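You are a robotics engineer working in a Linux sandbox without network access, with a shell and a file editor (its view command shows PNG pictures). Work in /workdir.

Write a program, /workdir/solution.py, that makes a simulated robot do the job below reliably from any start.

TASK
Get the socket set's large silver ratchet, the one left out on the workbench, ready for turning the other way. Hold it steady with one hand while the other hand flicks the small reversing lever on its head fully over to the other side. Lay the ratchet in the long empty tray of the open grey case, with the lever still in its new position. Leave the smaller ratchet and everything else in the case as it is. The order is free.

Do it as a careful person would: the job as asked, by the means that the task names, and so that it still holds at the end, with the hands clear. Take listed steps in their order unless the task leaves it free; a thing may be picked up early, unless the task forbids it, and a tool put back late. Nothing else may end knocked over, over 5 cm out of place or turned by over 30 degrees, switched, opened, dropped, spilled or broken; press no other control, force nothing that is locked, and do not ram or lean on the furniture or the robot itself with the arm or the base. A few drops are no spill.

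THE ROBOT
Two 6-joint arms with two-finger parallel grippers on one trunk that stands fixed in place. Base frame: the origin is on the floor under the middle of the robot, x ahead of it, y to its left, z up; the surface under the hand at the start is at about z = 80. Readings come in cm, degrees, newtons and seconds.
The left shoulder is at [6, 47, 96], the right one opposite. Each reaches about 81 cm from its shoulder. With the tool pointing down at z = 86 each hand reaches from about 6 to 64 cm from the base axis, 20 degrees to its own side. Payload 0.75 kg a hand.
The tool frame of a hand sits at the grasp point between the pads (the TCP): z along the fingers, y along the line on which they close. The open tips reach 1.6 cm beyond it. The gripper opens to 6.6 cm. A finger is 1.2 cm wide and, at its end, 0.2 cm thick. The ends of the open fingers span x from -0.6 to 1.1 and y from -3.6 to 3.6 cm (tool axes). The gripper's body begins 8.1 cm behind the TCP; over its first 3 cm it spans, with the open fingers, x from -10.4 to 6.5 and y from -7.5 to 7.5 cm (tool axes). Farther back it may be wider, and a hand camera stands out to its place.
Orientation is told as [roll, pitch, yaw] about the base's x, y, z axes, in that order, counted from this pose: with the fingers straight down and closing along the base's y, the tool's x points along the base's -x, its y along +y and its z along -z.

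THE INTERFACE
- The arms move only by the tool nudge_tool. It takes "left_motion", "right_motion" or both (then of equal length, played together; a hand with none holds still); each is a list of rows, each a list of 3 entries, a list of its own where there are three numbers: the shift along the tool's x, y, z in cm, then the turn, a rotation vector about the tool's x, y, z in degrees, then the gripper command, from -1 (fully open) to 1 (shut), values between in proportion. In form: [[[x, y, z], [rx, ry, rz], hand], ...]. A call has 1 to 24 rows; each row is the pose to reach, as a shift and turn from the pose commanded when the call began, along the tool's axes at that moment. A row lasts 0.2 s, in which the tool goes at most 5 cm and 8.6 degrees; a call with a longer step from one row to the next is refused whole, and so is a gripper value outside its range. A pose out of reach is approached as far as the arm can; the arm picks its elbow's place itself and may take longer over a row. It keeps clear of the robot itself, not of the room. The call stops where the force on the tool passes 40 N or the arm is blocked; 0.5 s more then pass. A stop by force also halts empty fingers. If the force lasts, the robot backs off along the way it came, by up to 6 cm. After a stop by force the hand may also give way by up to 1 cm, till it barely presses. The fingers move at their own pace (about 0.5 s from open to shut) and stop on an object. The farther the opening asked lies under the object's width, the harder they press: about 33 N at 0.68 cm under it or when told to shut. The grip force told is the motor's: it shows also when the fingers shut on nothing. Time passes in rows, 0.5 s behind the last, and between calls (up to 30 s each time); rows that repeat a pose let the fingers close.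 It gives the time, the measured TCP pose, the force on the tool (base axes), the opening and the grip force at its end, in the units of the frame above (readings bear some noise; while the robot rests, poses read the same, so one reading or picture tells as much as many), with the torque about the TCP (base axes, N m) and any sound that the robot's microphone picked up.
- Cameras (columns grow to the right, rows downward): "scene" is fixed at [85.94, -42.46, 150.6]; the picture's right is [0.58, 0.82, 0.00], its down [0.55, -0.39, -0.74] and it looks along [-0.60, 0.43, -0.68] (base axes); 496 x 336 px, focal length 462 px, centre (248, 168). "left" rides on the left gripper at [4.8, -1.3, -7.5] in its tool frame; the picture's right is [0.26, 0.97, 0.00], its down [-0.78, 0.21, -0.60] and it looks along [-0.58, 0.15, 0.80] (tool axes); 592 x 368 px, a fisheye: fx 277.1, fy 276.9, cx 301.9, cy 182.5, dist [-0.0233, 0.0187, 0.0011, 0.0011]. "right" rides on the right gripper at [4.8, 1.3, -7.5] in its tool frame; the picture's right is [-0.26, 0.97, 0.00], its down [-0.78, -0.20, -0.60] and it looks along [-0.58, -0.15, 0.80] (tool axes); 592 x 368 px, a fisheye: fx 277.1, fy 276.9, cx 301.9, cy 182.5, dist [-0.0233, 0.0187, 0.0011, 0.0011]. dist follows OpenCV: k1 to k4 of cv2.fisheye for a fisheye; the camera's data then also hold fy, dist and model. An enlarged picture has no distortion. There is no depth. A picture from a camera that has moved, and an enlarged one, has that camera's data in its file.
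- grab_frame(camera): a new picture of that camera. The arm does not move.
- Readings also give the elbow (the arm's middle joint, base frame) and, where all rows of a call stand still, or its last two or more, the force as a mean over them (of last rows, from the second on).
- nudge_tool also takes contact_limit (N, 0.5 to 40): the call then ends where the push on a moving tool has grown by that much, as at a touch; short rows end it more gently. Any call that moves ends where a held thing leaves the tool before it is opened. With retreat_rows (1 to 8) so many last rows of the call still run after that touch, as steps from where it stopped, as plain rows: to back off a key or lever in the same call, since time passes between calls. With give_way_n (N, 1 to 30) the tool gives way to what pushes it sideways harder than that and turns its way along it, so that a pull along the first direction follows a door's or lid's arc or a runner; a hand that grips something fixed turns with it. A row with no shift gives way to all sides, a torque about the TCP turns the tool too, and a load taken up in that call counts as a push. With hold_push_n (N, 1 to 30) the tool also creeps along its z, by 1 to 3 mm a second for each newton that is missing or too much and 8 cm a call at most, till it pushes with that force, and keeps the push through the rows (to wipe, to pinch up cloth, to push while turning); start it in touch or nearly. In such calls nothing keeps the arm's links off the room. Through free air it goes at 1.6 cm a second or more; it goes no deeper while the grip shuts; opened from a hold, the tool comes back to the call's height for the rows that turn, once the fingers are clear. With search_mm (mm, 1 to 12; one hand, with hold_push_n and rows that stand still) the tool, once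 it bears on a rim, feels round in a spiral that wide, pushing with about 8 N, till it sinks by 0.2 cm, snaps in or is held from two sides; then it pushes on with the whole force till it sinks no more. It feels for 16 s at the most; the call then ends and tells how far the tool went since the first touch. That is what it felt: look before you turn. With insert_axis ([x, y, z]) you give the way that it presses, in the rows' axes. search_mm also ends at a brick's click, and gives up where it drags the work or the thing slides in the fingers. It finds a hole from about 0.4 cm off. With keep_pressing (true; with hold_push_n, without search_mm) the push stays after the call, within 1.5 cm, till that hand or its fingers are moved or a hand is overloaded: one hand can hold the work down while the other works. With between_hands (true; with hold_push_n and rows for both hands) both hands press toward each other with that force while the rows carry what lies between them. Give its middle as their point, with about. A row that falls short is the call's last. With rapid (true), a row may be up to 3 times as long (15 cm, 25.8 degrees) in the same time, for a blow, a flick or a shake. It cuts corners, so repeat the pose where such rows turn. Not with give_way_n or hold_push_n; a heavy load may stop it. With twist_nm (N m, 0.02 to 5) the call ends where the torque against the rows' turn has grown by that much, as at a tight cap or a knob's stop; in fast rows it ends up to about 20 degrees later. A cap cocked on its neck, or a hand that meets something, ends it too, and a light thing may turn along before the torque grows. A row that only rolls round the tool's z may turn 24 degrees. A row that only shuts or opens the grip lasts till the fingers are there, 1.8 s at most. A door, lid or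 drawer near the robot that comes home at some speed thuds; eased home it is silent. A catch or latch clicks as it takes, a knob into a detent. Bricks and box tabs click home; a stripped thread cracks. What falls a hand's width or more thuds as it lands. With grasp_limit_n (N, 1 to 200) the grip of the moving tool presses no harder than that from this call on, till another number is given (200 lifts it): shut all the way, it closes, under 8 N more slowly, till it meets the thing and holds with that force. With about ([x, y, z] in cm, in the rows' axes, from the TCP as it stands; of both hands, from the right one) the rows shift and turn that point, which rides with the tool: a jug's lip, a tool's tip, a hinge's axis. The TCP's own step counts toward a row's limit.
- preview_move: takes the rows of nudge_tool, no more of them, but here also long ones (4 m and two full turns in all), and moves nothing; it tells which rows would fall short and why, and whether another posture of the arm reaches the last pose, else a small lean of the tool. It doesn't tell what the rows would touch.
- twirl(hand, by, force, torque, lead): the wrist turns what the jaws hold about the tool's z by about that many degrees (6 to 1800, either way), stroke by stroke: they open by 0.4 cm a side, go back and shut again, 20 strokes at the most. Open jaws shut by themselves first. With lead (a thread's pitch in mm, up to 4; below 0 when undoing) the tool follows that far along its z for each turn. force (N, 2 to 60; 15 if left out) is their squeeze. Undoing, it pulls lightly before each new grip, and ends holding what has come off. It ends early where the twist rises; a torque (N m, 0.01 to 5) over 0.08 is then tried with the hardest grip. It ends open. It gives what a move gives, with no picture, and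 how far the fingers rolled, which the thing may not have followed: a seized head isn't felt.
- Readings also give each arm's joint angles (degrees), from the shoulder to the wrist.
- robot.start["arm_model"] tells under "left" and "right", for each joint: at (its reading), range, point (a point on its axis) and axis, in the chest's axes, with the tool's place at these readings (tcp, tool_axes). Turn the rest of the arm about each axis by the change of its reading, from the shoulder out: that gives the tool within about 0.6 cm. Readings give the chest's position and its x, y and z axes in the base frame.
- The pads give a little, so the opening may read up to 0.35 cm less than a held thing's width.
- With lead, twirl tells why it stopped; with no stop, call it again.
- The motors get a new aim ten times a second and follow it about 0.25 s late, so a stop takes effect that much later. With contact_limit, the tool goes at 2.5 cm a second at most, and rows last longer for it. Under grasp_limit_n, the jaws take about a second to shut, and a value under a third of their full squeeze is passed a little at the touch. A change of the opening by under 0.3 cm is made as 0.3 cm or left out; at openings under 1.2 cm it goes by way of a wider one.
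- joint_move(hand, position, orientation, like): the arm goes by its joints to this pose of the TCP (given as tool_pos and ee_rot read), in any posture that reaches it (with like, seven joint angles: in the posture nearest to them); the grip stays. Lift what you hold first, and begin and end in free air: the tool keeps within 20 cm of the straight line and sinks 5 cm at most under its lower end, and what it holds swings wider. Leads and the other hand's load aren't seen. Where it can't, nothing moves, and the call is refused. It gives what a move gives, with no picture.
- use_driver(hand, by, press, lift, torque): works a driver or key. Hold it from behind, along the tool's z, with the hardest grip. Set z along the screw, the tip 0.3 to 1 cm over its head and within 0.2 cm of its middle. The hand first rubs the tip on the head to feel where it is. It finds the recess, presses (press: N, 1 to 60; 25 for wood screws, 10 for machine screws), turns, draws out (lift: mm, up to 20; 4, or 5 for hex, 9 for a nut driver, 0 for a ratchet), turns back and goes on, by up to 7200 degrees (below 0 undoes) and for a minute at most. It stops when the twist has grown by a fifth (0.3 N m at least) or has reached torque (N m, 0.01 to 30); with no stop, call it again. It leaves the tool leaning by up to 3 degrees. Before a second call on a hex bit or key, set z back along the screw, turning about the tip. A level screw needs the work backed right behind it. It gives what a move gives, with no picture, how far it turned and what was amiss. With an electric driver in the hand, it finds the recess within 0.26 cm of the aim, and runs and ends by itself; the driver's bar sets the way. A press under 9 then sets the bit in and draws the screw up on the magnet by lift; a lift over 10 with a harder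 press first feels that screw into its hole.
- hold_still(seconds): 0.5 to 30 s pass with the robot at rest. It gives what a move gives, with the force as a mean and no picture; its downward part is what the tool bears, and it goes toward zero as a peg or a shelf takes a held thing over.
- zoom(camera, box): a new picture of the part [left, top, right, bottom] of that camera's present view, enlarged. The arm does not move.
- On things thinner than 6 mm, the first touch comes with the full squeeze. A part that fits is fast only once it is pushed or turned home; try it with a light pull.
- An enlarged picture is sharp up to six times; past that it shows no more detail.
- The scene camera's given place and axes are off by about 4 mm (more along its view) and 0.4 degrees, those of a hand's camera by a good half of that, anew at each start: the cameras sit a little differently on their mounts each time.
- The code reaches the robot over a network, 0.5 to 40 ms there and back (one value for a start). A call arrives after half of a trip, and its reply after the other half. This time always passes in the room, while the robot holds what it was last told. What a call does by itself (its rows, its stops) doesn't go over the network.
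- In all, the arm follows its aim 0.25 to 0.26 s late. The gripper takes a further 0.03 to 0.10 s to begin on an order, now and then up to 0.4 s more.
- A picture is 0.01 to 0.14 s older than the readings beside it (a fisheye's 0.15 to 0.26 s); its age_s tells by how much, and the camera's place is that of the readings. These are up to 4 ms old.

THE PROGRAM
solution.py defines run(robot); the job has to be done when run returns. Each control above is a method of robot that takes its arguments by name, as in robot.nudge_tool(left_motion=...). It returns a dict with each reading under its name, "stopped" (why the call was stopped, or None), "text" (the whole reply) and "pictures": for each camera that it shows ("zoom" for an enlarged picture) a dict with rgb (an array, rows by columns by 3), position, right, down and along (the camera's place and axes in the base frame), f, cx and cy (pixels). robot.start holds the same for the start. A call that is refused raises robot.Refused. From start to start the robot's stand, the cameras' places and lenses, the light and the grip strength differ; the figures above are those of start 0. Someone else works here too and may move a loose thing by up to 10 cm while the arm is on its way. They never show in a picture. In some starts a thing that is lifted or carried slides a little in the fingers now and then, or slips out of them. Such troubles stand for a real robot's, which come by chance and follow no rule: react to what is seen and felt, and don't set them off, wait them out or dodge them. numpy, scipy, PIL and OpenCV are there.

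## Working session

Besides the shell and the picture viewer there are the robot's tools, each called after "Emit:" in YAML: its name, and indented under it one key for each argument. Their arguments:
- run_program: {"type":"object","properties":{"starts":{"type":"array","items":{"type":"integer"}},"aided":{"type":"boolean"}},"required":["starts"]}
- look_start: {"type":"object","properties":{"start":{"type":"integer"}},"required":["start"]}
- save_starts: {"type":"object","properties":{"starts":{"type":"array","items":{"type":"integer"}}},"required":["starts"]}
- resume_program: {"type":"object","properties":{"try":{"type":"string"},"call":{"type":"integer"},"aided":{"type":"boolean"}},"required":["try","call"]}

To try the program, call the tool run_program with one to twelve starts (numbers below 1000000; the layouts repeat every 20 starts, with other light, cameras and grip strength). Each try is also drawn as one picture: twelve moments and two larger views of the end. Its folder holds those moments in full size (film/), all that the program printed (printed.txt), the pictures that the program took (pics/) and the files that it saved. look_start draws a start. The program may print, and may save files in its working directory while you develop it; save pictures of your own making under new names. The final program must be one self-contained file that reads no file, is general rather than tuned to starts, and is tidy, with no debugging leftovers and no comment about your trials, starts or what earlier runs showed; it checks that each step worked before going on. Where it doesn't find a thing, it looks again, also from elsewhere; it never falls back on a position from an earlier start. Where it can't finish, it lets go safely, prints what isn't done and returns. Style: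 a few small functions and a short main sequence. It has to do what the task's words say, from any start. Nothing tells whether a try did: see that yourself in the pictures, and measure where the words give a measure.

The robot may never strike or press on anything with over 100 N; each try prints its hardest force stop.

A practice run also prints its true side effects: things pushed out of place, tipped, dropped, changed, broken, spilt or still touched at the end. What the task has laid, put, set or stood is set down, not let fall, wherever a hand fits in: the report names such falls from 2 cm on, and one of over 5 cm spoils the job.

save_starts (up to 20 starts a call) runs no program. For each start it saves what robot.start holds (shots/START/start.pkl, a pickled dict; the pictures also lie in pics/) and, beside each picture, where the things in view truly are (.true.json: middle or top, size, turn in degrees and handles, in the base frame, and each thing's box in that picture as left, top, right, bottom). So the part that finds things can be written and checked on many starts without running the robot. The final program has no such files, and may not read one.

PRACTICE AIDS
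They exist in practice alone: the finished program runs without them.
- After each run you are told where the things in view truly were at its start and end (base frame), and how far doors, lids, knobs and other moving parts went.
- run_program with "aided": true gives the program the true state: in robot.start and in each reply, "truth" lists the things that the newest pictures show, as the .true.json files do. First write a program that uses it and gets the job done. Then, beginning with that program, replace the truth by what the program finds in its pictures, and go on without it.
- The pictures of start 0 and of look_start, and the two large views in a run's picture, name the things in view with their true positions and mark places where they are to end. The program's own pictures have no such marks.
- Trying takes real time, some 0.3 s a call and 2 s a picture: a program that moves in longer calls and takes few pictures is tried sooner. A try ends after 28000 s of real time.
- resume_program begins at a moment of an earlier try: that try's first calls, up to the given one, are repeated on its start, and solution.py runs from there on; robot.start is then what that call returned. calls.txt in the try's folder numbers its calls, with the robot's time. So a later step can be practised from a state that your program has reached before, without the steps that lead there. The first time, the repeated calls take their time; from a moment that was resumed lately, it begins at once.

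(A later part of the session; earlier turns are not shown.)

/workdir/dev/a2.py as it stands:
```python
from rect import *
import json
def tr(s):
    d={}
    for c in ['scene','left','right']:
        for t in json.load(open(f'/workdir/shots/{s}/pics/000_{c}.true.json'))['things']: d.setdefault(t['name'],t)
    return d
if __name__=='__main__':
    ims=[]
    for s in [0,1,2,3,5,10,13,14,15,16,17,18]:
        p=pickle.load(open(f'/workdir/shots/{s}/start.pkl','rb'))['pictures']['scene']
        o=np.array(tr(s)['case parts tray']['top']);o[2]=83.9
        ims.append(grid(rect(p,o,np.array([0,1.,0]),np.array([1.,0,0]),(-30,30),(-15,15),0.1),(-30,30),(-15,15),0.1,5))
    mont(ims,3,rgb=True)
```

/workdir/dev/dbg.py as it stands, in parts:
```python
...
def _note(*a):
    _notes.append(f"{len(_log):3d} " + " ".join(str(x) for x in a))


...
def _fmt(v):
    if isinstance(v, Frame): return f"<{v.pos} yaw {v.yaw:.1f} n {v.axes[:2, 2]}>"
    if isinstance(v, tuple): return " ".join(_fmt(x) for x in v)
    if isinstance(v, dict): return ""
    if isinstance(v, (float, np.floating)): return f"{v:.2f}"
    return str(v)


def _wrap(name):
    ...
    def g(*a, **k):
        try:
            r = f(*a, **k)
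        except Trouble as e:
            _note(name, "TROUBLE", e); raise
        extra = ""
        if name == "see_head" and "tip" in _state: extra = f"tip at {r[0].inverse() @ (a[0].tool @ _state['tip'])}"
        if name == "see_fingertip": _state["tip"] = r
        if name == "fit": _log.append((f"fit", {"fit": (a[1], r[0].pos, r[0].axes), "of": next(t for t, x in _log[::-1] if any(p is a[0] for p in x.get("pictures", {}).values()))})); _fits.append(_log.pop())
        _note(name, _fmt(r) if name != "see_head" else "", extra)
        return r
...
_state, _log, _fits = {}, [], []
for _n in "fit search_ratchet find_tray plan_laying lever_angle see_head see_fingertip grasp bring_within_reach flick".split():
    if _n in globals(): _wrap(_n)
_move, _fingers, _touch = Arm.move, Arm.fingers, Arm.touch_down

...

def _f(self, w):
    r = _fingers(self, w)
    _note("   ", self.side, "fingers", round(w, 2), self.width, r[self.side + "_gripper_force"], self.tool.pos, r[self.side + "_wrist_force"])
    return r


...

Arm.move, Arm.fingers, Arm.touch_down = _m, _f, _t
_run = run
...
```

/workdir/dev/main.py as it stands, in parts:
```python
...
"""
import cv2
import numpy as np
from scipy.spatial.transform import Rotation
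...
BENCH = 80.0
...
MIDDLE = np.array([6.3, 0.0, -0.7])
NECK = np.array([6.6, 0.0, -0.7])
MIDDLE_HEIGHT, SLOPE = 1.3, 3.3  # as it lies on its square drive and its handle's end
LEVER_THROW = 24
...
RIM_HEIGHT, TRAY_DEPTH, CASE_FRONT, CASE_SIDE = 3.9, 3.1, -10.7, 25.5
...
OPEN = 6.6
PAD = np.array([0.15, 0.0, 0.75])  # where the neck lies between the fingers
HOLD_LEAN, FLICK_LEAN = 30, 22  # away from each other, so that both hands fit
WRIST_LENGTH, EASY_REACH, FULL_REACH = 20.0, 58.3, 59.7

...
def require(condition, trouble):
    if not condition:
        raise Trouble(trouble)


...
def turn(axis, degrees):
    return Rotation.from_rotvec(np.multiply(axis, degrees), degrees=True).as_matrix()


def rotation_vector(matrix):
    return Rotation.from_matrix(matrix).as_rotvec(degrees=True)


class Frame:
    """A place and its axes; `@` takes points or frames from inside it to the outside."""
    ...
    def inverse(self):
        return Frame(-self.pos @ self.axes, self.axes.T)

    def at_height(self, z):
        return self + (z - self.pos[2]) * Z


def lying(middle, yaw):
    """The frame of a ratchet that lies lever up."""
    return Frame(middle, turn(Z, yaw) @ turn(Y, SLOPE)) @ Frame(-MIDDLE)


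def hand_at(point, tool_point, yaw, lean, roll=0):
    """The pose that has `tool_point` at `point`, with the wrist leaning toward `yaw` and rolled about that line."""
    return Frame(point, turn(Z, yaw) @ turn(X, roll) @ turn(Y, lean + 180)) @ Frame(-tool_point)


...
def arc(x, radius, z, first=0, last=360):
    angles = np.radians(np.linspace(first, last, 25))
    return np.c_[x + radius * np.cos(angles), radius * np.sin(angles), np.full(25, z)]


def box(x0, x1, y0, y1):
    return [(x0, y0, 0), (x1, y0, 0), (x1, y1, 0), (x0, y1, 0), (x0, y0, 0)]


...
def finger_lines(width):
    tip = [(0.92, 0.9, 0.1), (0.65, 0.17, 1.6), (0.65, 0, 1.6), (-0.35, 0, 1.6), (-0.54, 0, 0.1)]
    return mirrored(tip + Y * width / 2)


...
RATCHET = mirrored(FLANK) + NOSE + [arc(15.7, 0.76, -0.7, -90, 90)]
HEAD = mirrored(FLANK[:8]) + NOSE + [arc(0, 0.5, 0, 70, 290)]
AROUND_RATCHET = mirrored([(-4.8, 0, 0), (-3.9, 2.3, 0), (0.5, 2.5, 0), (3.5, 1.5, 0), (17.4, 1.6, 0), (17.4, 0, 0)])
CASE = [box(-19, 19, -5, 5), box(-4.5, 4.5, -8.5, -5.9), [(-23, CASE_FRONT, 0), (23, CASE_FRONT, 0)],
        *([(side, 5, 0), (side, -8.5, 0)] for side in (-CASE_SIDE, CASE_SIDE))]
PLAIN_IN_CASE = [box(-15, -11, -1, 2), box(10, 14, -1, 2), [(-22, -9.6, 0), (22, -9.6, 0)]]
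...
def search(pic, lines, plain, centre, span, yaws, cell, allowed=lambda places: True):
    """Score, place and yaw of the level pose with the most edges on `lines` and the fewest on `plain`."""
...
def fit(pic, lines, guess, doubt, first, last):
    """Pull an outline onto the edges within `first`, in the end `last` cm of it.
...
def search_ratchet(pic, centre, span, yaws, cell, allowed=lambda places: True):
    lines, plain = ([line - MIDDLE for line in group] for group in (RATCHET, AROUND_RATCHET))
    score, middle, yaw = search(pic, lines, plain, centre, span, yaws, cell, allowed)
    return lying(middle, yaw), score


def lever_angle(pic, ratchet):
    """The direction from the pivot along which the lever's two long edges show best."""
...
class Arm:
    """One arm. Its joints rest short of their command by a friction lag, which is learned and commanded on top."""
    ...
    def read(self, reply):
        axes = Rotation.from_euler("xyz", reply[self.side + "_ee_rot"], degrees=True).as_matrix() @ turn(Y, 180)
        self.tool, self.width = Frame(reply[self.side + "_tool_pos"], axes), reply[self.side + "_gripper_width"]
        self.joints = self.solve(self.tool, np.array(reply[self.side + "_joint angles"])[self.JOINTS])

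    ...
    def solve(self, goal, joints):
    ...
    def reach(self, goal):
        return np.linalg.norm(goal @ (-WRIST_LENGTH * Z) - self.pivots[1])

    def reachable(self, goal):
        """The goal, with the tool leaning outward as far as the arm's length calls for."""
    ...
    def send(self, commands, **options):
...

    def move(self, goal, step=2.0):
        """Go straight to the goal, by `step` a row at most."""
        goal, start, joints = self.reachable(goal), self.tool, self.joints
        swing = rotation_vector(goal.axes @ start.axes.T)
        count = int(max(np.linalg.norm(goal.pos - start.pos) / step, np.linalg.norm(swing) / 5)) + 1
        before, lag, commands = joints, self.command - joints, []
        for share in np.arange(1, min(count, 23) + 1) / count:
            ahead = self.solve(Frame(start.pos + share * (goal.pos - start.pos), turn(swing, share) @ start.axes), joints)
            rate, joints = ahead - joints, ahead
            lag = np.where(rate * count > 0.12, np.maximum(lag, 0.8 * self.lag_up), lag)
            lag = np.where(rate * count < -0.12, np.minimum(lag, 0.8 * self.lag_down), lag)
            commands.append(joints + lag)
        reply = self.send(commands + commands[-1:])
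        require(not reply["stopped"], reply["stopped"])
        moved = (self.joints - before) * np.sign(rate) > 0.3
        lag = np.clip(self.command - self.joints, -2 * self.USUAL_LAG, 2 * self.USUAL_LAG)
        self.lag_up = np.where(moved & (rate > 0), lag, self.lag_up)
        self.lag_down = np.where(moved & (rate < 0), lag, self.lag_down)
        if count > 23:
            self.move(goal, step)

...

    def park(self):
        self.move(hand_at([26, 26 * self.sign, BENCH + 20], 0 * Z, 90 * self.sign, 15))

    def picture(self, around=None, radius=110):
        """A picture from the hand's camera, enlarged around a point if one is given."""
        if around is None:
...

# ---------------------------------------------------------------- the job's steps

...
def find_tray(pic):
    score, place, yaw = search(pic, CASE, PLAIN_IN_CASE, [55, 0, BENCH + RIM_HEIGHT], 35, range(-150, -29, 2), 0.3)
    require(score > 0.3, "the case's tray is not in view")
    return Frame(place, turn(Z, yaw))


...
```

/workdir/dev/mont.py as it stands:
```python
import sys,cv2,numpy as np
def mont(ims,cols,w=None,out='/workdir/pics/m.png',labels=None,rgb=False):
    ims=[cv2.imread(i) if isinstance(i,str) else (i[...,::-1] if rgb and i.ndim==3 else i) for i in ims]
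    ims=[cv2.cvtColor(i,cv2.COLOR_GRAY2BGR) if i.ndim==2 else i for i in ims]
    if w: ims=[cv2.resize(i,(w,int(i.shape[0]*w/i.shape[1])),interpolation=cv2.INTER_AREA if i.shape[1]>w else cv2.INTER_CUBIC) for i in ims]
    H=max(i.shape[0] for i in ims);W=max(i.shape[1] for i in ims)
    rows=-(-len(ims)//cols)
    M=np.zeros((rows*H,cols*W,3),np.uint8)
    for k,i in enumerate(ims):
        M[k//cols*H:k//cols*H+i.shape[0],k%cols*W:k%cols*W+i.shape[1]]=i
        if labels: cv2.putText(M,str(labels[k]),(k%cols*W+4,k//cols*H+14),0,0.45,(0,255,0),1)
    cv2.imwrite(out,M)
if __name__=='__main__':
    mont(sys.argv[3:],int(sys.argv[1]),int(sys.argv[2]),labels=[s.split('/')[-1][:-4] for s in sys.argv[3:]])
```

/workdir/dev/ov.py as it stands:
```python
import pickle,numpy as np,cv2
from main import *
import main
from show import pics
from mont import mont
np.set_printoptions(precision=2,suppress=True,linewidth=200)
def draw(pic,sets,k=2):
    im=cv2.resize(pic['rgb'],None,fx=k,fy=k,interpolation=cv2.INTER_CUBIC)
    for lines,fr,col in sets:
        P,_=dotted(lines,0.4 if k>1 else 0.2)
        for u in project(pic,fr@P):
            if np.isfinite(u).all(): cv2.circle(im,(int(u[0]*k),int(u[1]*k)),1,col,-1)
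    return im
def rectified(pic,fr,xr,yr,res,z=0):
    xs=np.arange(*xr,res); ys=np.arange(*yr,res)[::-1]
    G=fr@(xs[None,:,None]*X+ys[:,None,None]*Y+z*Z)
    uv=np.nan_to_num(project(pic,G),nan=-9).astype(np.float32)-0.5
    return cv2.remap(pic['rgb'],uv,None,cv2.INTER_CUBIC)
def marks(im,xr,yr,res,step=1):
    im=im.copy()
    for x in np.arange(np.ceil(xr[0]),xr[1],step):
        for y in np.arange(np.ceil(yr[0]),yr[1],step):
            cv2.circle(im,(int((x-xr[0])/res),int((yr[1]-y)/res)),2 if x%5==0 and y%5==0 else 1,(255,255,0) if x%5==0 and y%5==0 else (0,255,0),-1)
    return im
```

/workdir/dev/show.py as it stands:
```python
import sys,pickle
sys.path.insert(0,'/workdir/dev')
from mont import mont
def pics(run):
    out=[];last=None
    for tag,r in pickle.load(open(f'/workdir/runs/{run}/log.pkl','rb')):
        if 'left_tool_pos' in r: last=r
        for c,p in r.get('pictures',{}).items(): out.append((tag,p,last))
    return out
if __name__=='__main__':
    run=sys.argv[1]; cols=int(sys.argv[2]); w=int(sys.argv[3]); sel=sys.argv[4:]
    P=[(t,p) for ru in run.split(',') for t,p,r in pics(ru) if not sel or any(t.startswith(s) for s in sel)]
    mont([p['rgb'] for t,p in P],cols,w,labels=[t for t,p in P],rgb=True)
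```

View /workdir/pics/m.png

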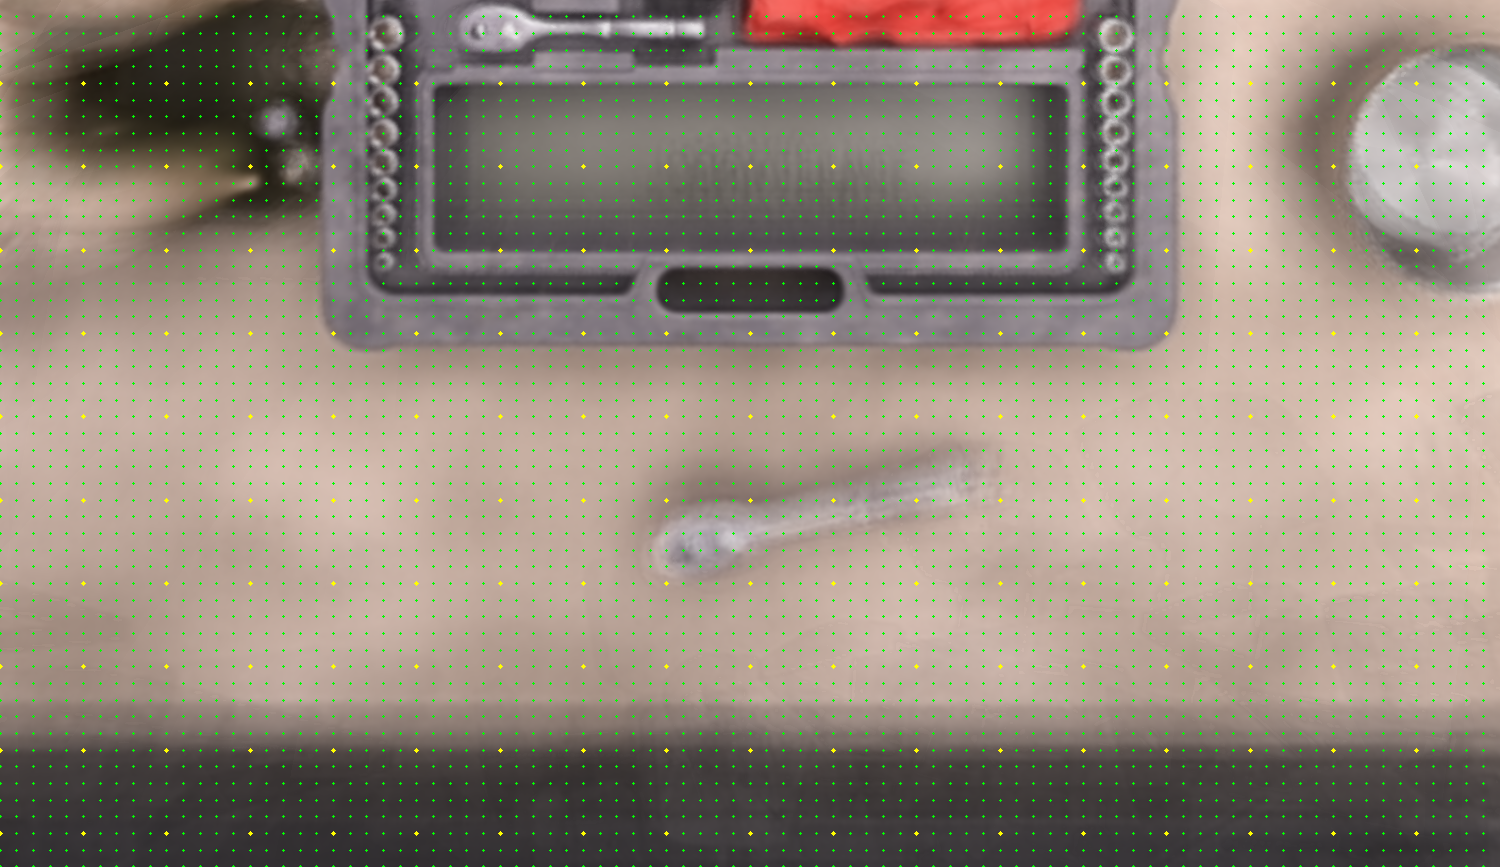

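```bash
cd /workdir/dev; python - <<'E'
from ov import *
from a2 import tr
o=[]
for s in range(0,40):
    p=pickle.load(open(f'/workdir/shots/{s}/start.pkl','rb'))['pictures']['scene']
    T=tr(s); tray=find_tray(p); c=np.array(T['large ratchet']['centre'])
    def outside_case(places):
        x, y, _ = np.moveaxis(tray.inverse() @ places, -1, 0)
        return ((y < CASE_FRONT - 1) | (np.abs(x) > CASE_SIDE + 1))
    a=search_ratchet(p,c,3,range(-92,-68,4),0.25)
    b=search_ratchet(p,[45,0,81.3],40,range(-180,180,4),0.25,lambda P:outside_case(P)&(np.linalg.norm(P-c,axis=-1)>12))
    o.append('%d: %.2f/%.2f %s %d'%(s,a[1],b[1],(tray.inverse()@(b[0]@MIDDLE))[:2].round(0),b[0].yaw))
print(' | '.join(o))
E
python mont.py 3 600 ../shots/19/pics/000_scene.png ../shots/5/pics/000_scene.png ../shots/26/pics/000_scene.png ../shots/33/pics/000_scene.png ../shots/13/pics/000_scene.png ../shots/38/pics/000_scene.png
```

```text
0: 0.38/0.32 [-44.  -5.] -84 | 1: 0.33/0.26 [-23. -43.] 96 | 2: 0.44/0.27 [  1. -36.] -84 | 3: 0.41/0.27 [ 18. -36.] -96 | 4: 0.49/0.28 [ -4. -38.] -84 | 5: 0.46/0.29 [ 18. -38.] -88 | 6: 0.46/0.23 [ 21. -43.] 84 | 7: 0.41/0.28 [  9. -36.] 84 | 8: 0.49/0.28 [ 11. -37.] -84 | 9: 0.42/0.27 [  0. -37.] -84 | 10: 0.45/0.25 [-41.  14.] 76 | 11: 0.49/0.29 [  1. -37.] 96 | 12: 0.47/0.24 [-44.  -3.] -88 | 13: 0.40/0.34 [-25. -37.] -88 | 14: 0.46/0.31 [ -3. -37.] -84 | 15: 0.31/0.29 [ 25. -44.] -55 | 16: 0.48/0.25 [-44.  -3.] -88 | 17: 0.43/0.28 [ -0. -37.] 88 | 18: 0.39/0.30 [ 30. -41.] -96 | 19: 0.28/0.29 [ -5. -37.] -88 | 20: 0.49/0.26 [ 18. -36.] -96 | 21: 0.44/0.29 [ -8. -38.] 88 | 22: 0.50/0.21 [ 20. -46.] 88 | 23: 0.38/0.31 [-42. -38.] -92 | 24: 0.33/0.29 [-41.   8.] -88 | 25: 0.36/0.28 [-44.  -5.] -88 | 26: 0.38/0.29 [-46.  -5.] -88 | 27: 0.48/0.29 [ -8. -37.]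 80 | 28: 0.44/0.27 [-44. -36.] -96 | 29: 0.32/0.27 [  0. -37.] -88 | 30: 0.43/0.26 [-39.  -5.] 96 | 31: 0.41/0.27 [-44. -37.] -84 | 32: 0.53/0.26 [ -9. -37.] 80 | 33: 0.43/0.29 [ 34. -38.] -88 | 34: 0.51/0.28 [ 10. -46.] 76 | 35: 0.39/0.26 [-37. -35.] 84 | 36: 0.37/0.31 [-36. -32.] -88 | 37: 0.45/0.28 [-40.  -5.] -88 | 38: 0.34/0.32 [-44.  -5.] -84 | 39: 0.43/0.28 [ 14. -37.] 88
```

View /workdir/pics/m.png

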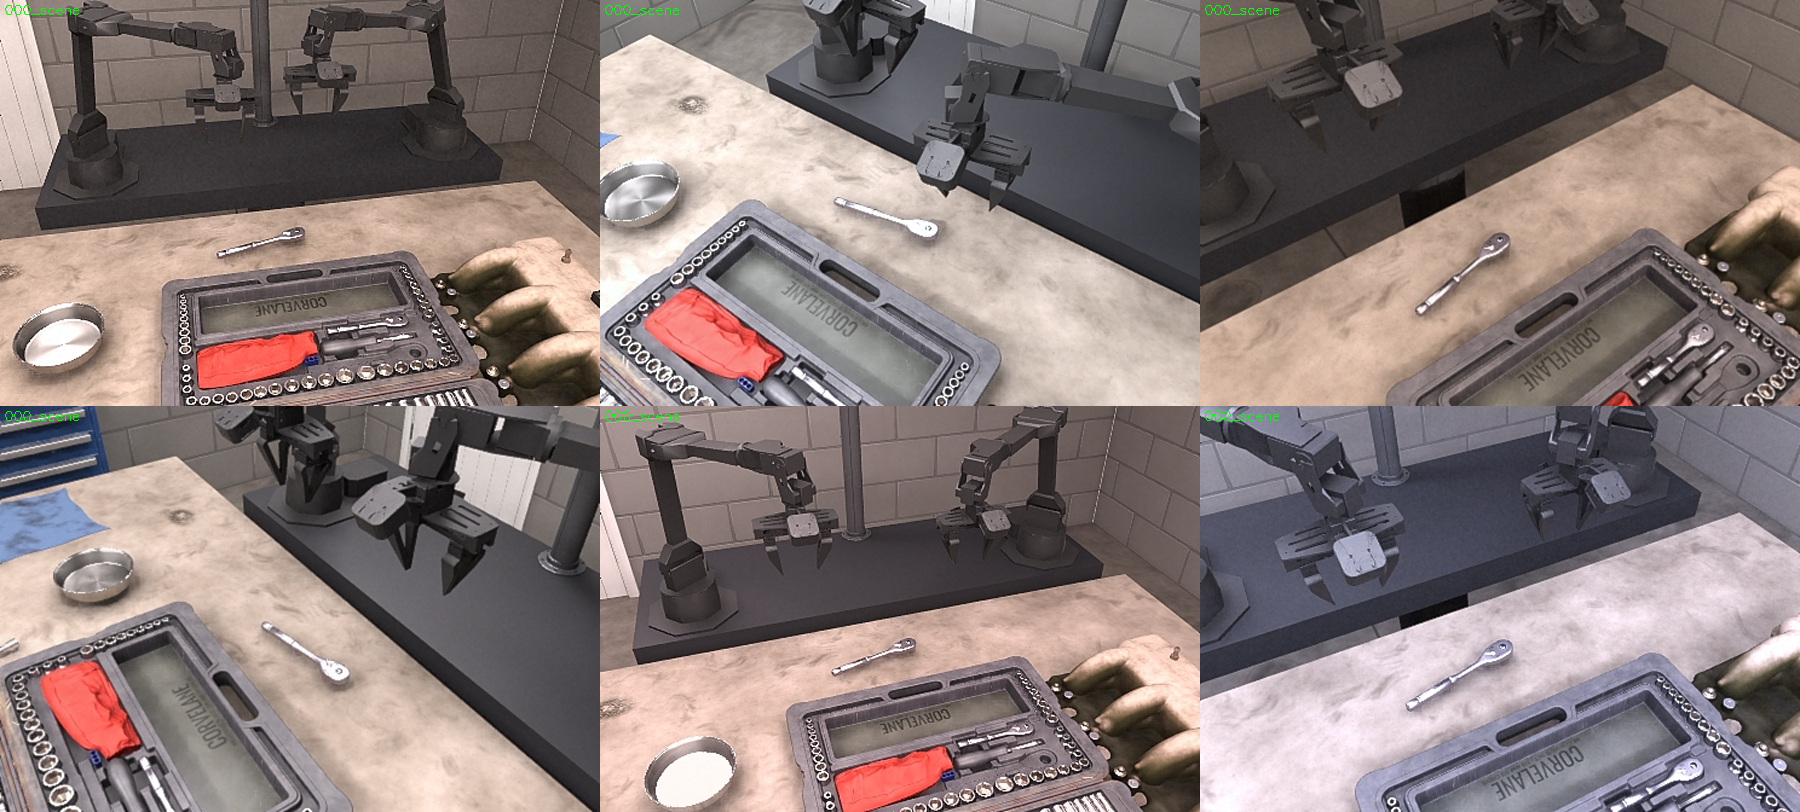

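```bash
cd /workdir/dev; cp main.py main_v1.py; python - <<'E'
s=open('main.py').read()
s=s.replace("NECK = np.array([6.6, 0.0, -0.7])\n","HOLD_AT, CARRY_AT = 6.6, 5.1  # on the neck: clear of the other hand, and at the point of balance\n")
s=s.replace("""CASE = [box(-19, 19, -5, 5), box(-4.5, 4.5, -8.5, -5.9), [(-23, CASE_FRONT, 0), (23, CASE_FRONT, 0)],
""","""SLOT = np.vstack([arc(4.25, 1.35, 0, -90, 90), arc(-4.25, 1.35, 0, 90, 270), [(4.25, -1.35, 0)]]) - 7.3 * Y
CASE = [box(-19.1, 19.1, -5, 5), SLOT, [(-23, CASE_FRONT, 0), (23, CASE_FRONT, 0)],
""")
s=s.replace("WRIST_LENGTH, EASY_REACH, FULL_REACH = 20.0, 58.3, 59.7","WRIST_LENGTH, EASY_REACH, FULL_REACH = 20.0, 57.8, 59.7")
a=s.index("    def move(self, goal, step=2.0):"); b=s.index("    def park(self):")
s=s[:a]+'''    def glide(self, goal, step):
        """Go straight toward the goal, easing in and out, by about `step` a row."""
        start, joints = self.tool, self.joints
        swing = rotation_vector(goal.axes @ start.axes.T)
        count = int(max(np.linalg.norm(goal.pos - start.pos) / step, np.linalg.norm(swing) / 4.5)) + 1
        shares = np.arange(1, min(count, 23) + 1) / min(count, 23)
        before, lag, commands = joints, self.command - joints, []
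        for share in (3 - 2 * shares) * shares**2 * min(1, 23 / count):
            ahead = self.solve(Frame(start.pos + share * (goal.pos - start.pos), turn(swing, share) @ start.axes), joints)
            rate, joints = ahead - joints, ahead
            lag = np.where(rate * count > 0.12, np.maximum(lag, 0.8 * self.lag_up), lag)
            lag = np.where(rate * count < -0.12, np.minimum(lag, 0.8 * self.lag_down), lag)
            commands.append(joints + lag)
        reply = self.send(commands + commands[-1:])
        moved = ((self.joints - before) * np.sign(rate) > 0.3) & (not reply["stopped"])
        lag = np.clip(self.command - self.joints, -3 * self.USUAL_LAG, 3 * self.USUAL_LAG)
        self.lag_up = np.where(moved & (rate > 0), lag, self.lag_up)
        self.lag_down = np.where(moved & (rate < 0), lag, self.lag_down)

    def move(self, goal, step=2.0, within=0.7):
        goal = self.reachable(goal)
        for _ in range(4):
            self.glide(goal, step)
            miss = np.linalg.norm(self.tool.pos - goal.pos)
            if miss < within and np.linalg.norm(rotation_vector(goal.axes @ self.tool.axes.T)) < 5:
                return
        require(miss < 1.2, f"the {self.side} hand does not get to its place")

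    def touch_down(self, lowest, firmness=0.22, step=0.15):
        """Sink in small steps; True once the hand falls behind them because it bears on something."""
        behind = 0.0
        while behind < firmness and self.tool.pos[2] > lowest:
            height = self.tool.pos[2]
            self.glide(self.tool + -step * Z, step=1.0)
            behind = max(0.0, behind + 0.7 * step - (height - self.tool.pos[2]))
        return behind >= firmness

    def relax(self):
        """Stop pushing: put each joint's command in the middle of its friction band."""
        self.send([self.joints + (self.lag_up + self.lag_down) / 2] * 2)

    def fingers(self, opening, stiffen=0.0):
        self.opening = opening
        return self.send([self.command + stiffen] * 3)

    def holds(self):
        return self.opening == 0 and 0.6 < self.width < 1.8

    def back_off(self, distance):
        self.move(self.tool @ Frame(-distance * Z), 1.0, within=1.0)

'''+s[b:]
s=s.replace('''    def park(self):
        self.move(hand_at([26, 26 * self.sign, BENCH + 20], 0 * Z, 90 * self.sign, 15))
''','''    def park(self):
        if self.tool.pos[2] < BENCH + 10:
            self.move(self.tool.at_height(BENCH + 12), within=2.0)
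        self.move(hand_at([26, 26 * self.sign, BENCH + 20], 0 * Z, 90 * self.sign, 15), within=2.0)
''')
a=s.index("# ---------------------------------------------------------------- the job's steps")
s=s[:a]+'''# ---------------------------------------------------------------- finding

def spot_tray(robot):
    pic = robot.grab_frame(camera="scene")["pictures"]["scene"]
    score, place, yaw = search(pic, CASE, PLAIN_IN_CASE, [55, 0, BENCH + RIM_HEIGHT], 35, range(-150, -29, 2), 0.3)
    require(score > 0.3, "the case's tray is not in view")
    return Frame(place, turn(Z, yaw)), pic


def see_tray(arm, tray):
    """The tray's frame as the hand's camera sees it from above."""
    arm.move(hand_at(tray @ [6, -4, 10], 0 * Z, tray.yaw, HOLD_LEAN, 20), within=2.0)
    pic = arm.picture()
    score, place, yaw = search(pic, CASE, PLAIN_IN_CASE, tray.pos, 4, tray.yaw + np.arange(-6, 7, 1.5), 0.2)
    tray, share = fit(pic, CASE, Frame(place, turn(Z, yaw)), [1, 1, 0.4, 0.1, 0.1, 2], 0.8, 0.25)
    require(score > 0.12 and share > 0.6, "the tray cannot be made out from above")
    return tray


def see_ratchet(arm, ratchet, span, swing, least=0.3):
    """The ratchet's frame from a new picture of the hand's camera."""
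    pic = arm.picture()
    ratchet, score = search_ratchet(pic, ratchet @ MIDDLE, span, ratchet.yaw + np.arange(-swing, swing + 1, 3), 0.12)
    ratchet, share = fit(pic, RATCHET, ratchet, [0.5, 0.5, 0.4, 0.5, 2, 3], 0.6, 0.15)
    require(score > least and share > 0.65, "the ratchet is not where it was seen")
    return ratchet


def look_down(arm, ratchet, roll):
    arm.move(holding(ratchet, CARRY_AT - 2, roll, 14), within=2.0)
    return see_ratchet(arm, ratchet, 12, 45, 0.35)


def find_ratchet(arm, tray, pic):
    """Match the ratchet on the bench, in the tray and on the case's rim; look again from the hand if none is right."""
    for x in (0, -14, 14, None):
        for height, length, near, far in ((-RIM_HEIGHT, 28, -34, -11.5), (-TRAY_DEPTH, 10, -4, 4), (0, 20, -11, 5)):
            def allowed(places):
                along, across, _ = np.moveaxis(tray.inverse() @ places, -1, 0)
                return (np.abs(along) < length) & (near < across) & (across < far)

            centre = tray @ [0, (near + far) / 2, height + MIDDLE_HEIGHT]
            ratchet, score = search_ratchet(pic, centre, length, range(-180, 180, 4), 0.25, allowed)
            if score > 0.22:
                with suppress(Trouble):
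                    return look_down(arm, ratchet, least_roll(arm, ratchet))
        require(x is not None, "the ratchet is nowhere to be seen")
        arm.move(hand_at(tray @ [x + 6, -20, 20], 0 * Z, tray.yaw, HOLD_LEAN), within=2.0)
        pic = arm.picture()


# ---------------------------------------------------------------- holding and carrying

def holding(ratchet, along, roll, above=0.0):
    """The hand's pose for a grip on the neck, or some way above that."""
    return hand_at(ratchet @ [along, 0, MIDDLE[2]], PAD + above * turn(Y, -HOLD_LEAN) @ Z, ratchet.yaw, HOLD_LEAN, roll)


def least_roll(arm, *places):
    """How far the hand has to roll toward the robot to reach the ratchet at all these places."""
    for roll in range(0, 25, 3):
        if all(arm.reach(holding(place, CARRY_AT, roll, 2)) < EASY_REACH for place in places):
            break
    return roll


def see_held(arm, ratchet):
    require(arm.holds(), "the ratchet is not in the hand")
    return see_ratchet(arm, ratchet, 2.5, 6, 0.2)


def grasp(arm, ratchet, along, roll):
    for height in (9, 4):
        arm.move(holding(ratchet, along, roll, height), 1.2)
        ratchet = see_ratchet(arm, ratchet, 12, 30)
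    arm.fingers(3.0)
    arm.move(holding(ratchet, along, roll, 0.9), 0.6, within=0.35)
    arm.fingers(2.0)
    require(arm.touch_down(holding(ratchet, along, roll).pos[2] - 0.9), "the fingers did not reach the bench")
    arm.fingers(0)
    arm.relax()
    return see_held(arm, ratchet)


def release(arm):
    arm.fingers(2.2)
    arm.back_off(4)
    arm.fingers(3.5)
    arm.back_off(3)
    arm.fingers(OPEN)


def transfer(arm, ratchet, goal, barrier):
    """Pick the ratchet up, carry it low over anything up to the height `barrier`, and lay it down at `goal`."""
    roll = least_roll(arm, ratchet, goal)
    ratchet = grasp(arm, ratchet, CARRY_AT, roll)
    grip = ratchet.inverse() @ arm.tool
    for place in (ratchet, goal):
        above = (barrier + MIDDLE_HEIGHT + CLEARANCE - (place @ MIDDLE)[2]) / np.cos(np.radians(roll))
        arm.move(holding(place, CARRY_AT, roll, above), 1.2, within=0.5)
        grip = see_held(arm, arm.tool @ grip.inverse()).inverse() @ arm.tool
    arm.move(holding(goal, CARRY_AT, roll, 1.0), 0.6, within=0.4)
    require(arm.touch_down(holding(goal, CARRY_AT, roll).pos[2] - 1.2, 0.35), "the ratchet did not come to rest")
    require(arm.holds(), "the ratchet slipped out of the hand")
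    arm.relax()
    release(arm)
    return look_down(arm, goal, roll)


def let_go(arm):
    """Set down what the hand may hold, open it and take it out of the way."""
    if arm.holds():
        arm.touch_down(BENCH, 0.6, 0.3)
        arm.relax()
    if arm.opening < 2.2:
        release(arm)
    arm.park()
    arm.fingers(OPEN)


# ---------------------------------------------------------------- the lever

def flicking(ratchet, spot, fingertip):
    return hand_at(ratchet @ spot, fingertip, ratchet.yaw + 180, FLICK_LEAN)


def work_place(flicker, ratchet, tray):
    """The nearest place on the bench where the flicking hand has reach and room."""
    x, y, _ = tray.inverse() @ (ratchet @ MIDDLE)
    for shift in range(0, 40, 2):
        place = lying(tray @ [x - shift, min(y, CASE_FRONT - 10), MIDDLE_HEIGHT - RIM_HEIGHT], tray.yaw + 10)
        if flicker.reach(flicking(place, 7 * Z, 0 * Z)) < EASY_REACH - 1.5:
            break
    return place


def see_head(arm, ratchet, first=0.5):
    pic = arm.picture(arm.tool @ (2.5 * Z), 130)
    ratchet, share = fit(pic, HEAD, ratchet, [0.5, 0.5, 0.4, 0.5, 2, 3], first, 0.15)
    require(share > 0.65, "the ratchet's head cannot be made out")
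    return ratchet, pic


def see_fingertip(arm, pic, side):
    """The low corner of one fingertip in the tool's frame, as the hand's camera sees it."""
    fingers, share = fit(pic, finger_lines(arm.width), arm.tool, [0.4, 0.4, 0.4, 0.1, 0.1, 0.1], 0.6, 0.1)
    require(share > 0.65, "the fingertips cannot be made out")
    return arm.tool.inverse() @ (fingers @ [-0.35, -side * arm.width / 2, 1.6])


def look_at_lever(arm, ratchet):
    arm.fingers(5.4)
    arm.move(flicking(ratchet, 5 * Z, 1.6 * Z))
    ratchet, pic = see_head(arm, ratchet, 1.0)
    return ratchet, pic, lever_angle(pic, ratchet)


def sweep_lever(arm, ratchet, fingertip, side):
    """Set a fingertip on the head at the lever's `side`, and close the gripper until the lever clicks over."""
    spot = np.array([0.8, 0.9 * side, 0])
    for height in (3.0, 1.3, 0.4):
        arm.glide(flicking(ratchet, spot, fingertip) + height * Z, 0.6)
        ratchet, _ = see_head(arm, ratchet)
    arm.touch_down(flicking(ratchet, spot, fingertip).pos[2] - 0.2)
    ratchet, _ = see_head(arm, ratchet)
    miss = ratchet.inverse() @ (arm.tool @ fingertip) - spot
    if np.abs(miss).max() < 0.45:
        rest = arm.joints
        for opening in np.arange(arm.width - 0.8, 0.3, -0.4):
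            if "click" in str(arm.fingers(opening, stiffen=0.6 * (rest - arm.joints)).get("heard")):
                break
        arm.relax()
        arm.fingers(arm.width + 1.0)
    arm.move(arm.tool + 3 * Z, 1.0, within=1.0)
    return ratchet


def reverse_lever(holder, flicker, ratchet, lever):
    ratchet, pic, angle = look_at_lever(flicker, grasp(holder, ratchet, HOLD_AT, 0))
    side = lever.setdefault("found at", np.sign(angle))
    for _ in range(4):
        if not is_over(angle, side):
            require(holder.holds(), "the ratchet is not in the hand")
            ratchet = sweep_lever(flicker, ratchet, see_fingertip(flicker, pic, side), side)
            ratchet, pic, angle = look_at_lever(flicker, ratchet)
    require(is_over(angle, side), "the lever did not go over")
    lever["over"] = True
    flicker.park()
    release(holder)
    return ratchet


def is_over(angle, side):
    return -side * angle >= LEVER_THROW - 8


# ---------------------------------------------------------------- the job

def lay_in_tray(arm, ratchet, tray, lever):
    tray = see_tray(arm, tray)
    goal = lying(tray @ [TRAY_SHIFT, -0.4, MIDDLE_HEIGHT - TRAY_DEPTH], tray.yaw - 1)
    ratchet = look_down(arm, ratchet, least_roll(arm, ratchet, goal))
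    ratchet = transfer(arm, ratchet, goal, tray.pos[2])
    ends = tray.inverse() @ (ratchet @ [(-3.9, 0, 0), (16.4, 0, 0)])
    require((np.abs(ends[:, :2]) < [19, 4.5]).all() and (ends[:, 2] < 0.5).all(), "the ratchet is not in the tray")
    arm.move(holding(ratchet, -1, least_roll(arm, ratchet), 7))
    pic = arm.picture(ratchet.pos, 100)
    ratchet, _ = fit(pic, HEAD, ratchet, [0.5, 0.5, 0.4, 0.5, 2, 3], 0.6, 0.15)
    lever["over"] = is_over(lever_angle(pic, ratchet), lever["found at"])
    require(lever["over"], "the lever has not stayed over")


def do_job(robot, holder, flicker, lever):
    tray, pic = spot_tray(robot)
    ratchet = find_ratchet(holder, tray, pic)
    if not lever.get("over"):
        place = work_place(flicker, ratchet, tray)
        if np.linalg.norm(place.pos - ratchet.pos) > 3 or abs(place.yaw - ratchet.yaw) > 12:
            ratchet = transfer(holder, ratchet, place, BENCH if ratchet.pos[2] < BENCH + 2.8 else tray.pos[2])
        ratchet = reverse_lever(holder, flicker, ratchet, lever)
    lay_in_tray(holder, ratchet, tray, lever)


def run(robot):
    holder, flicker, lever = Arm(robot, "right"), Arm(robot, "left"), {}
    for _ in range(3):
        try:
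            let_go(flicker)
            let_go(holder)
            do_job(robot, holder, flicker, lever)
            let_go(holder)
            return
        except (Trouble, robot.Refused) as trouble:
            print("Starting over:", trouble)
'''
s=s.replace("import cv2\n","from contextlib import suppress\n\nimport cv2\n",1)
s=s.replace("HOLD_LEAN, FLICK_LEAN","CLEARANCE, TRAY_SHIFT = 1.8, 5.5\nHOLD_LEAN, FLICK_LEAN",1)
open('main.py','w').write(s)
d=open('dbg.py').read()
d=d.replace('"fit search_ratchet find_tray plan_laying lever_angle see_head see_fingertip grasp bring_within_reach flick"','"fit search search_ratchet spot_tray see_tray least_roll lever_angle see_head see_fingertip grasp work_place transfer reverse_lever release let_go"')
d=d.replace("_move, _fingers, _touch = Arm.move,","_move, _fingers, _touch = Arm.glide,").replace("Arm.move, Arm.fingers, Arm.touch_down = _m","Arm.glide, Arm.fingers, Arm.touch_down = _m")
d=d.replace("def _f(self, w):\n    r = _fingers(self, w)","def _f(self, w, **k):\n    r = _fingers(self, w, **k)")
d=d.replace('''        _note(name, _fmt(r) if name != "see_head" else "", extra)''','''        if name != "search" or a[1] is CASE: _note(name, _fmt(r) if name != "see_head" else "", extra)''')
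open('dbg.py','w').write(d)
E
cat main.py dbg.py > ../solution.py; python -c "import main"
```

```text
(no output)
```

Emit:
run_program:
  starts: [2,1]
  aided: true

```text
start 2: the program ran to its end; ended at 144 s after 115 calls; force stops 1, the hardest at 40 N; side effects: none; picture: runs/008_start2/film.png
truly, at the start (base frame, cm): large ratchet middle [39.5, -4.4, 81.3], turned -80.0 degrees; large ratchet reversing lever middle [38.3, 1.5, 82.5], turned to -24.0 degrees (shut -24.0, open 24.0); case parts tray top [61.9, 0.0, 80.8], turned -90.0 degrees; large ratchet release button middle [38.0, 3.8, 82.6], slid to -0.0 (shut 0.0, open 0.2); quarter drive socket middle [56.4, 22.0, 82.6], turned 98.0 degrees; quarter drive socket middle [57.8, 22.0, 82.6], turned -9.0 degrees; quarter drive socket middle [59.2, 22.0, 82.6], turned 36.0 degrees; quarter drive socket middle [60.7, 22.0, 82.6], turned -105.0 degrees; quarter drive socket middle [62.4, 22.0, 82.6], turned 90.0 degrees; flange nut middle [61.0, 28.2, 82.3], turned -90.0 degrees; quarter drive socket middle [64.1, 22.0, 82.6], turned 88.0 degrees; wide stud washer middle [61.0, 28.2, 81.9], turned -90.0 degrees; quarter drive socket middle [56.4, -21.8, 82.6], turned -21.0 degrees; quarter drive socket middle [57.9, -21.8, 82.6], turned -173.0 degrees; quarter drive socket middle [66.0, 22.0, 82.6], turned 89.0 degrees; quarter drive socket middle [59.4, -21.8, 82.6], turned 159.0 degrees
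truly, at the end (base frame, cm): large ratchet middle [61.8, -5.8, 82.1], turned -90.0 degrees; large ratchet reversing lever middle [61.9, 0.3, 83.3], turned to 24.0 degrees (shut -24.0, open 24.0); case parts tray top [61.9, 0.0, 80.8], turned -90.0 degrees; quarter drive socket middle [56.4, -21.8, 82.6], turned -21.0 degrees; quarter drive socket middle [56.4, 22.0, 82.6], turned 98.0 degrees; quarter drive socket middle [57.9, -21.8, 82.6], turned -173.0 degrees; quarter drive socket middle [57.8, 22.0, 82.6], turned -9.0 degrees; quarter drive socket middle [59.4, -21.8, 82.6], turned 159.0 degrees; quarter drive socket middle [59.2, 22.0, 82.6], turned 36.0 degrees; quarter drive socket middle [60.9, -21.8, 82.6], turned -12.0 degrees; quarter drive socket middle [60.7, 22.0, 82.6], turned -105.0 degrees; flange nut middle [61.0, 28.2, 82.3], turned -90.0 degrees; wide stud washer middle [61.0, 28.2, 81.9], turned -90.0 degrees; quarter drive socket middle [62.5, -21.8, 82.6], turned 81.0 degrees; quarter drive socket middle [62.4, 22.0, 82.6], turned 90.0 degrees; quarter drive socket middle [64.2, -21.8, 82.6], turned 153.0 degrees
truly, parts that move: large ratchet reversing lever turns from -24 (shut) to 24 (open) degrees: -24 at the start, -24 to 24 on the way, 24 at the end; large ratchet release button slides from 0 (shut) to 2 (open) mm: -0 at the start, -0 to -0 on the way, -0 at the end; small ratchet reversing lever turns from -24 (shut) to 24 (open) degrees: -24 at the start, -24 to -24 on the way, -24 at the end; small ratchet release button slides from 0 (shut) to 2 (open) mm: -0 at the start, -0 to -0 on the way, -0 at the end

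start 1: the program ran to its end; ended at 186 s after 154 calls; force stops 0; side effects: none; picture: runs/008_start1/film.png
truly, at the start (base frame, cm): large ratchet middle [44.5, -19.4, 81.3], turned -80.0 degrees; large ratchet reversing lever middle [43.3, -13.5, 82.5], turned to -24.0 degrees (shut -24.0, open 24.0); case parts tray top [66.9, -15.0, 80.8], turned -90.0 degrees; large ratchet release button middle [43.0, -11.2, 82.6], slid to -0.0 (shut 0.0, open 0.2); quarter drive socket middle [61.4, 7.0, 82.6], turned 98.0 degrees; quarter drive socket middle [62.8, 7.0, 82.6], turned -9.0 degrees; quarter drive socket middle [64.2, 7.0, 82.6], turned 36.0 degrees; quarter drive socket middle [65.7, 7.0, 82.6], turned -105.0 degrees; quarter drive socket middle [61.4, -36.8, 82.6], turned -21.0 degrees; quarter drive socket middle [67.4, 7.0, 82.6], turned 90.0 degrees; flange nut middle [66.0, 13.2, 82.3], turned -90.0 degrees; quarter drive socket middle [62.9, -36.8, 82.6], turned -173.0 degrees; quarter drive socket middle [69.1, 7.0, 82.6], turned 88.0 degrees; quarter drive socket middle [64.4, -36.8, 82.6], turned 159.0 degrees; quarter drive socket middle [65.9, -36.8, 82.6], turned -12.0 degrees; quarter drive socket middle [71.0, 7.0, 82.6], turned 89.0 degrees
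truly, at the end (base frame, cm): large ratchet middle [67.2, -20.6, 82.1], turned -91.0 degrees; large ratchet reversing lever middle [67.4, -14.6, 83.3], turned to 24.0 degrees (shut -24.0, open 24.0); case parts tray top [66.9, -15.0, 80.8], turned -90.0 degrees; bench parts drawer middle [46.7, 7.2, 67.6], slid to 0.0 (shut 0.0, open 33.0); quarter drive socket middle [61.4, 7.0, 82.6], turned 98.0 degrees; quarter drive socket middle [65.9, -36.8, 82.6], turned -12.0 degrees
truly, parts that move: large ratchet reversing lever turns from -24 (shut) to 24 (open) degrees: -24 at the start, -24 to 24 on the way, 24 at the end; large ratchet release button slides from 0 (shut) to 2 (open) mm: -0 at the start, -0 to -0 on the way, -0 at the end; small ratchet reversing lever turns from -24 (shut) to 24 (open) degrees: -24 at the start, -24 to -24 on the way, -24 at the end; small ratchet release button slides from 0 (shut) to 2 (open) mm: -0 at the start, -0 to -0 on the way, -0 at the end; bench parts drawer slides from 0 (shut) to 330 (open) mm: 0 at the start, 0 to 0 on the way, 0 at the end
```

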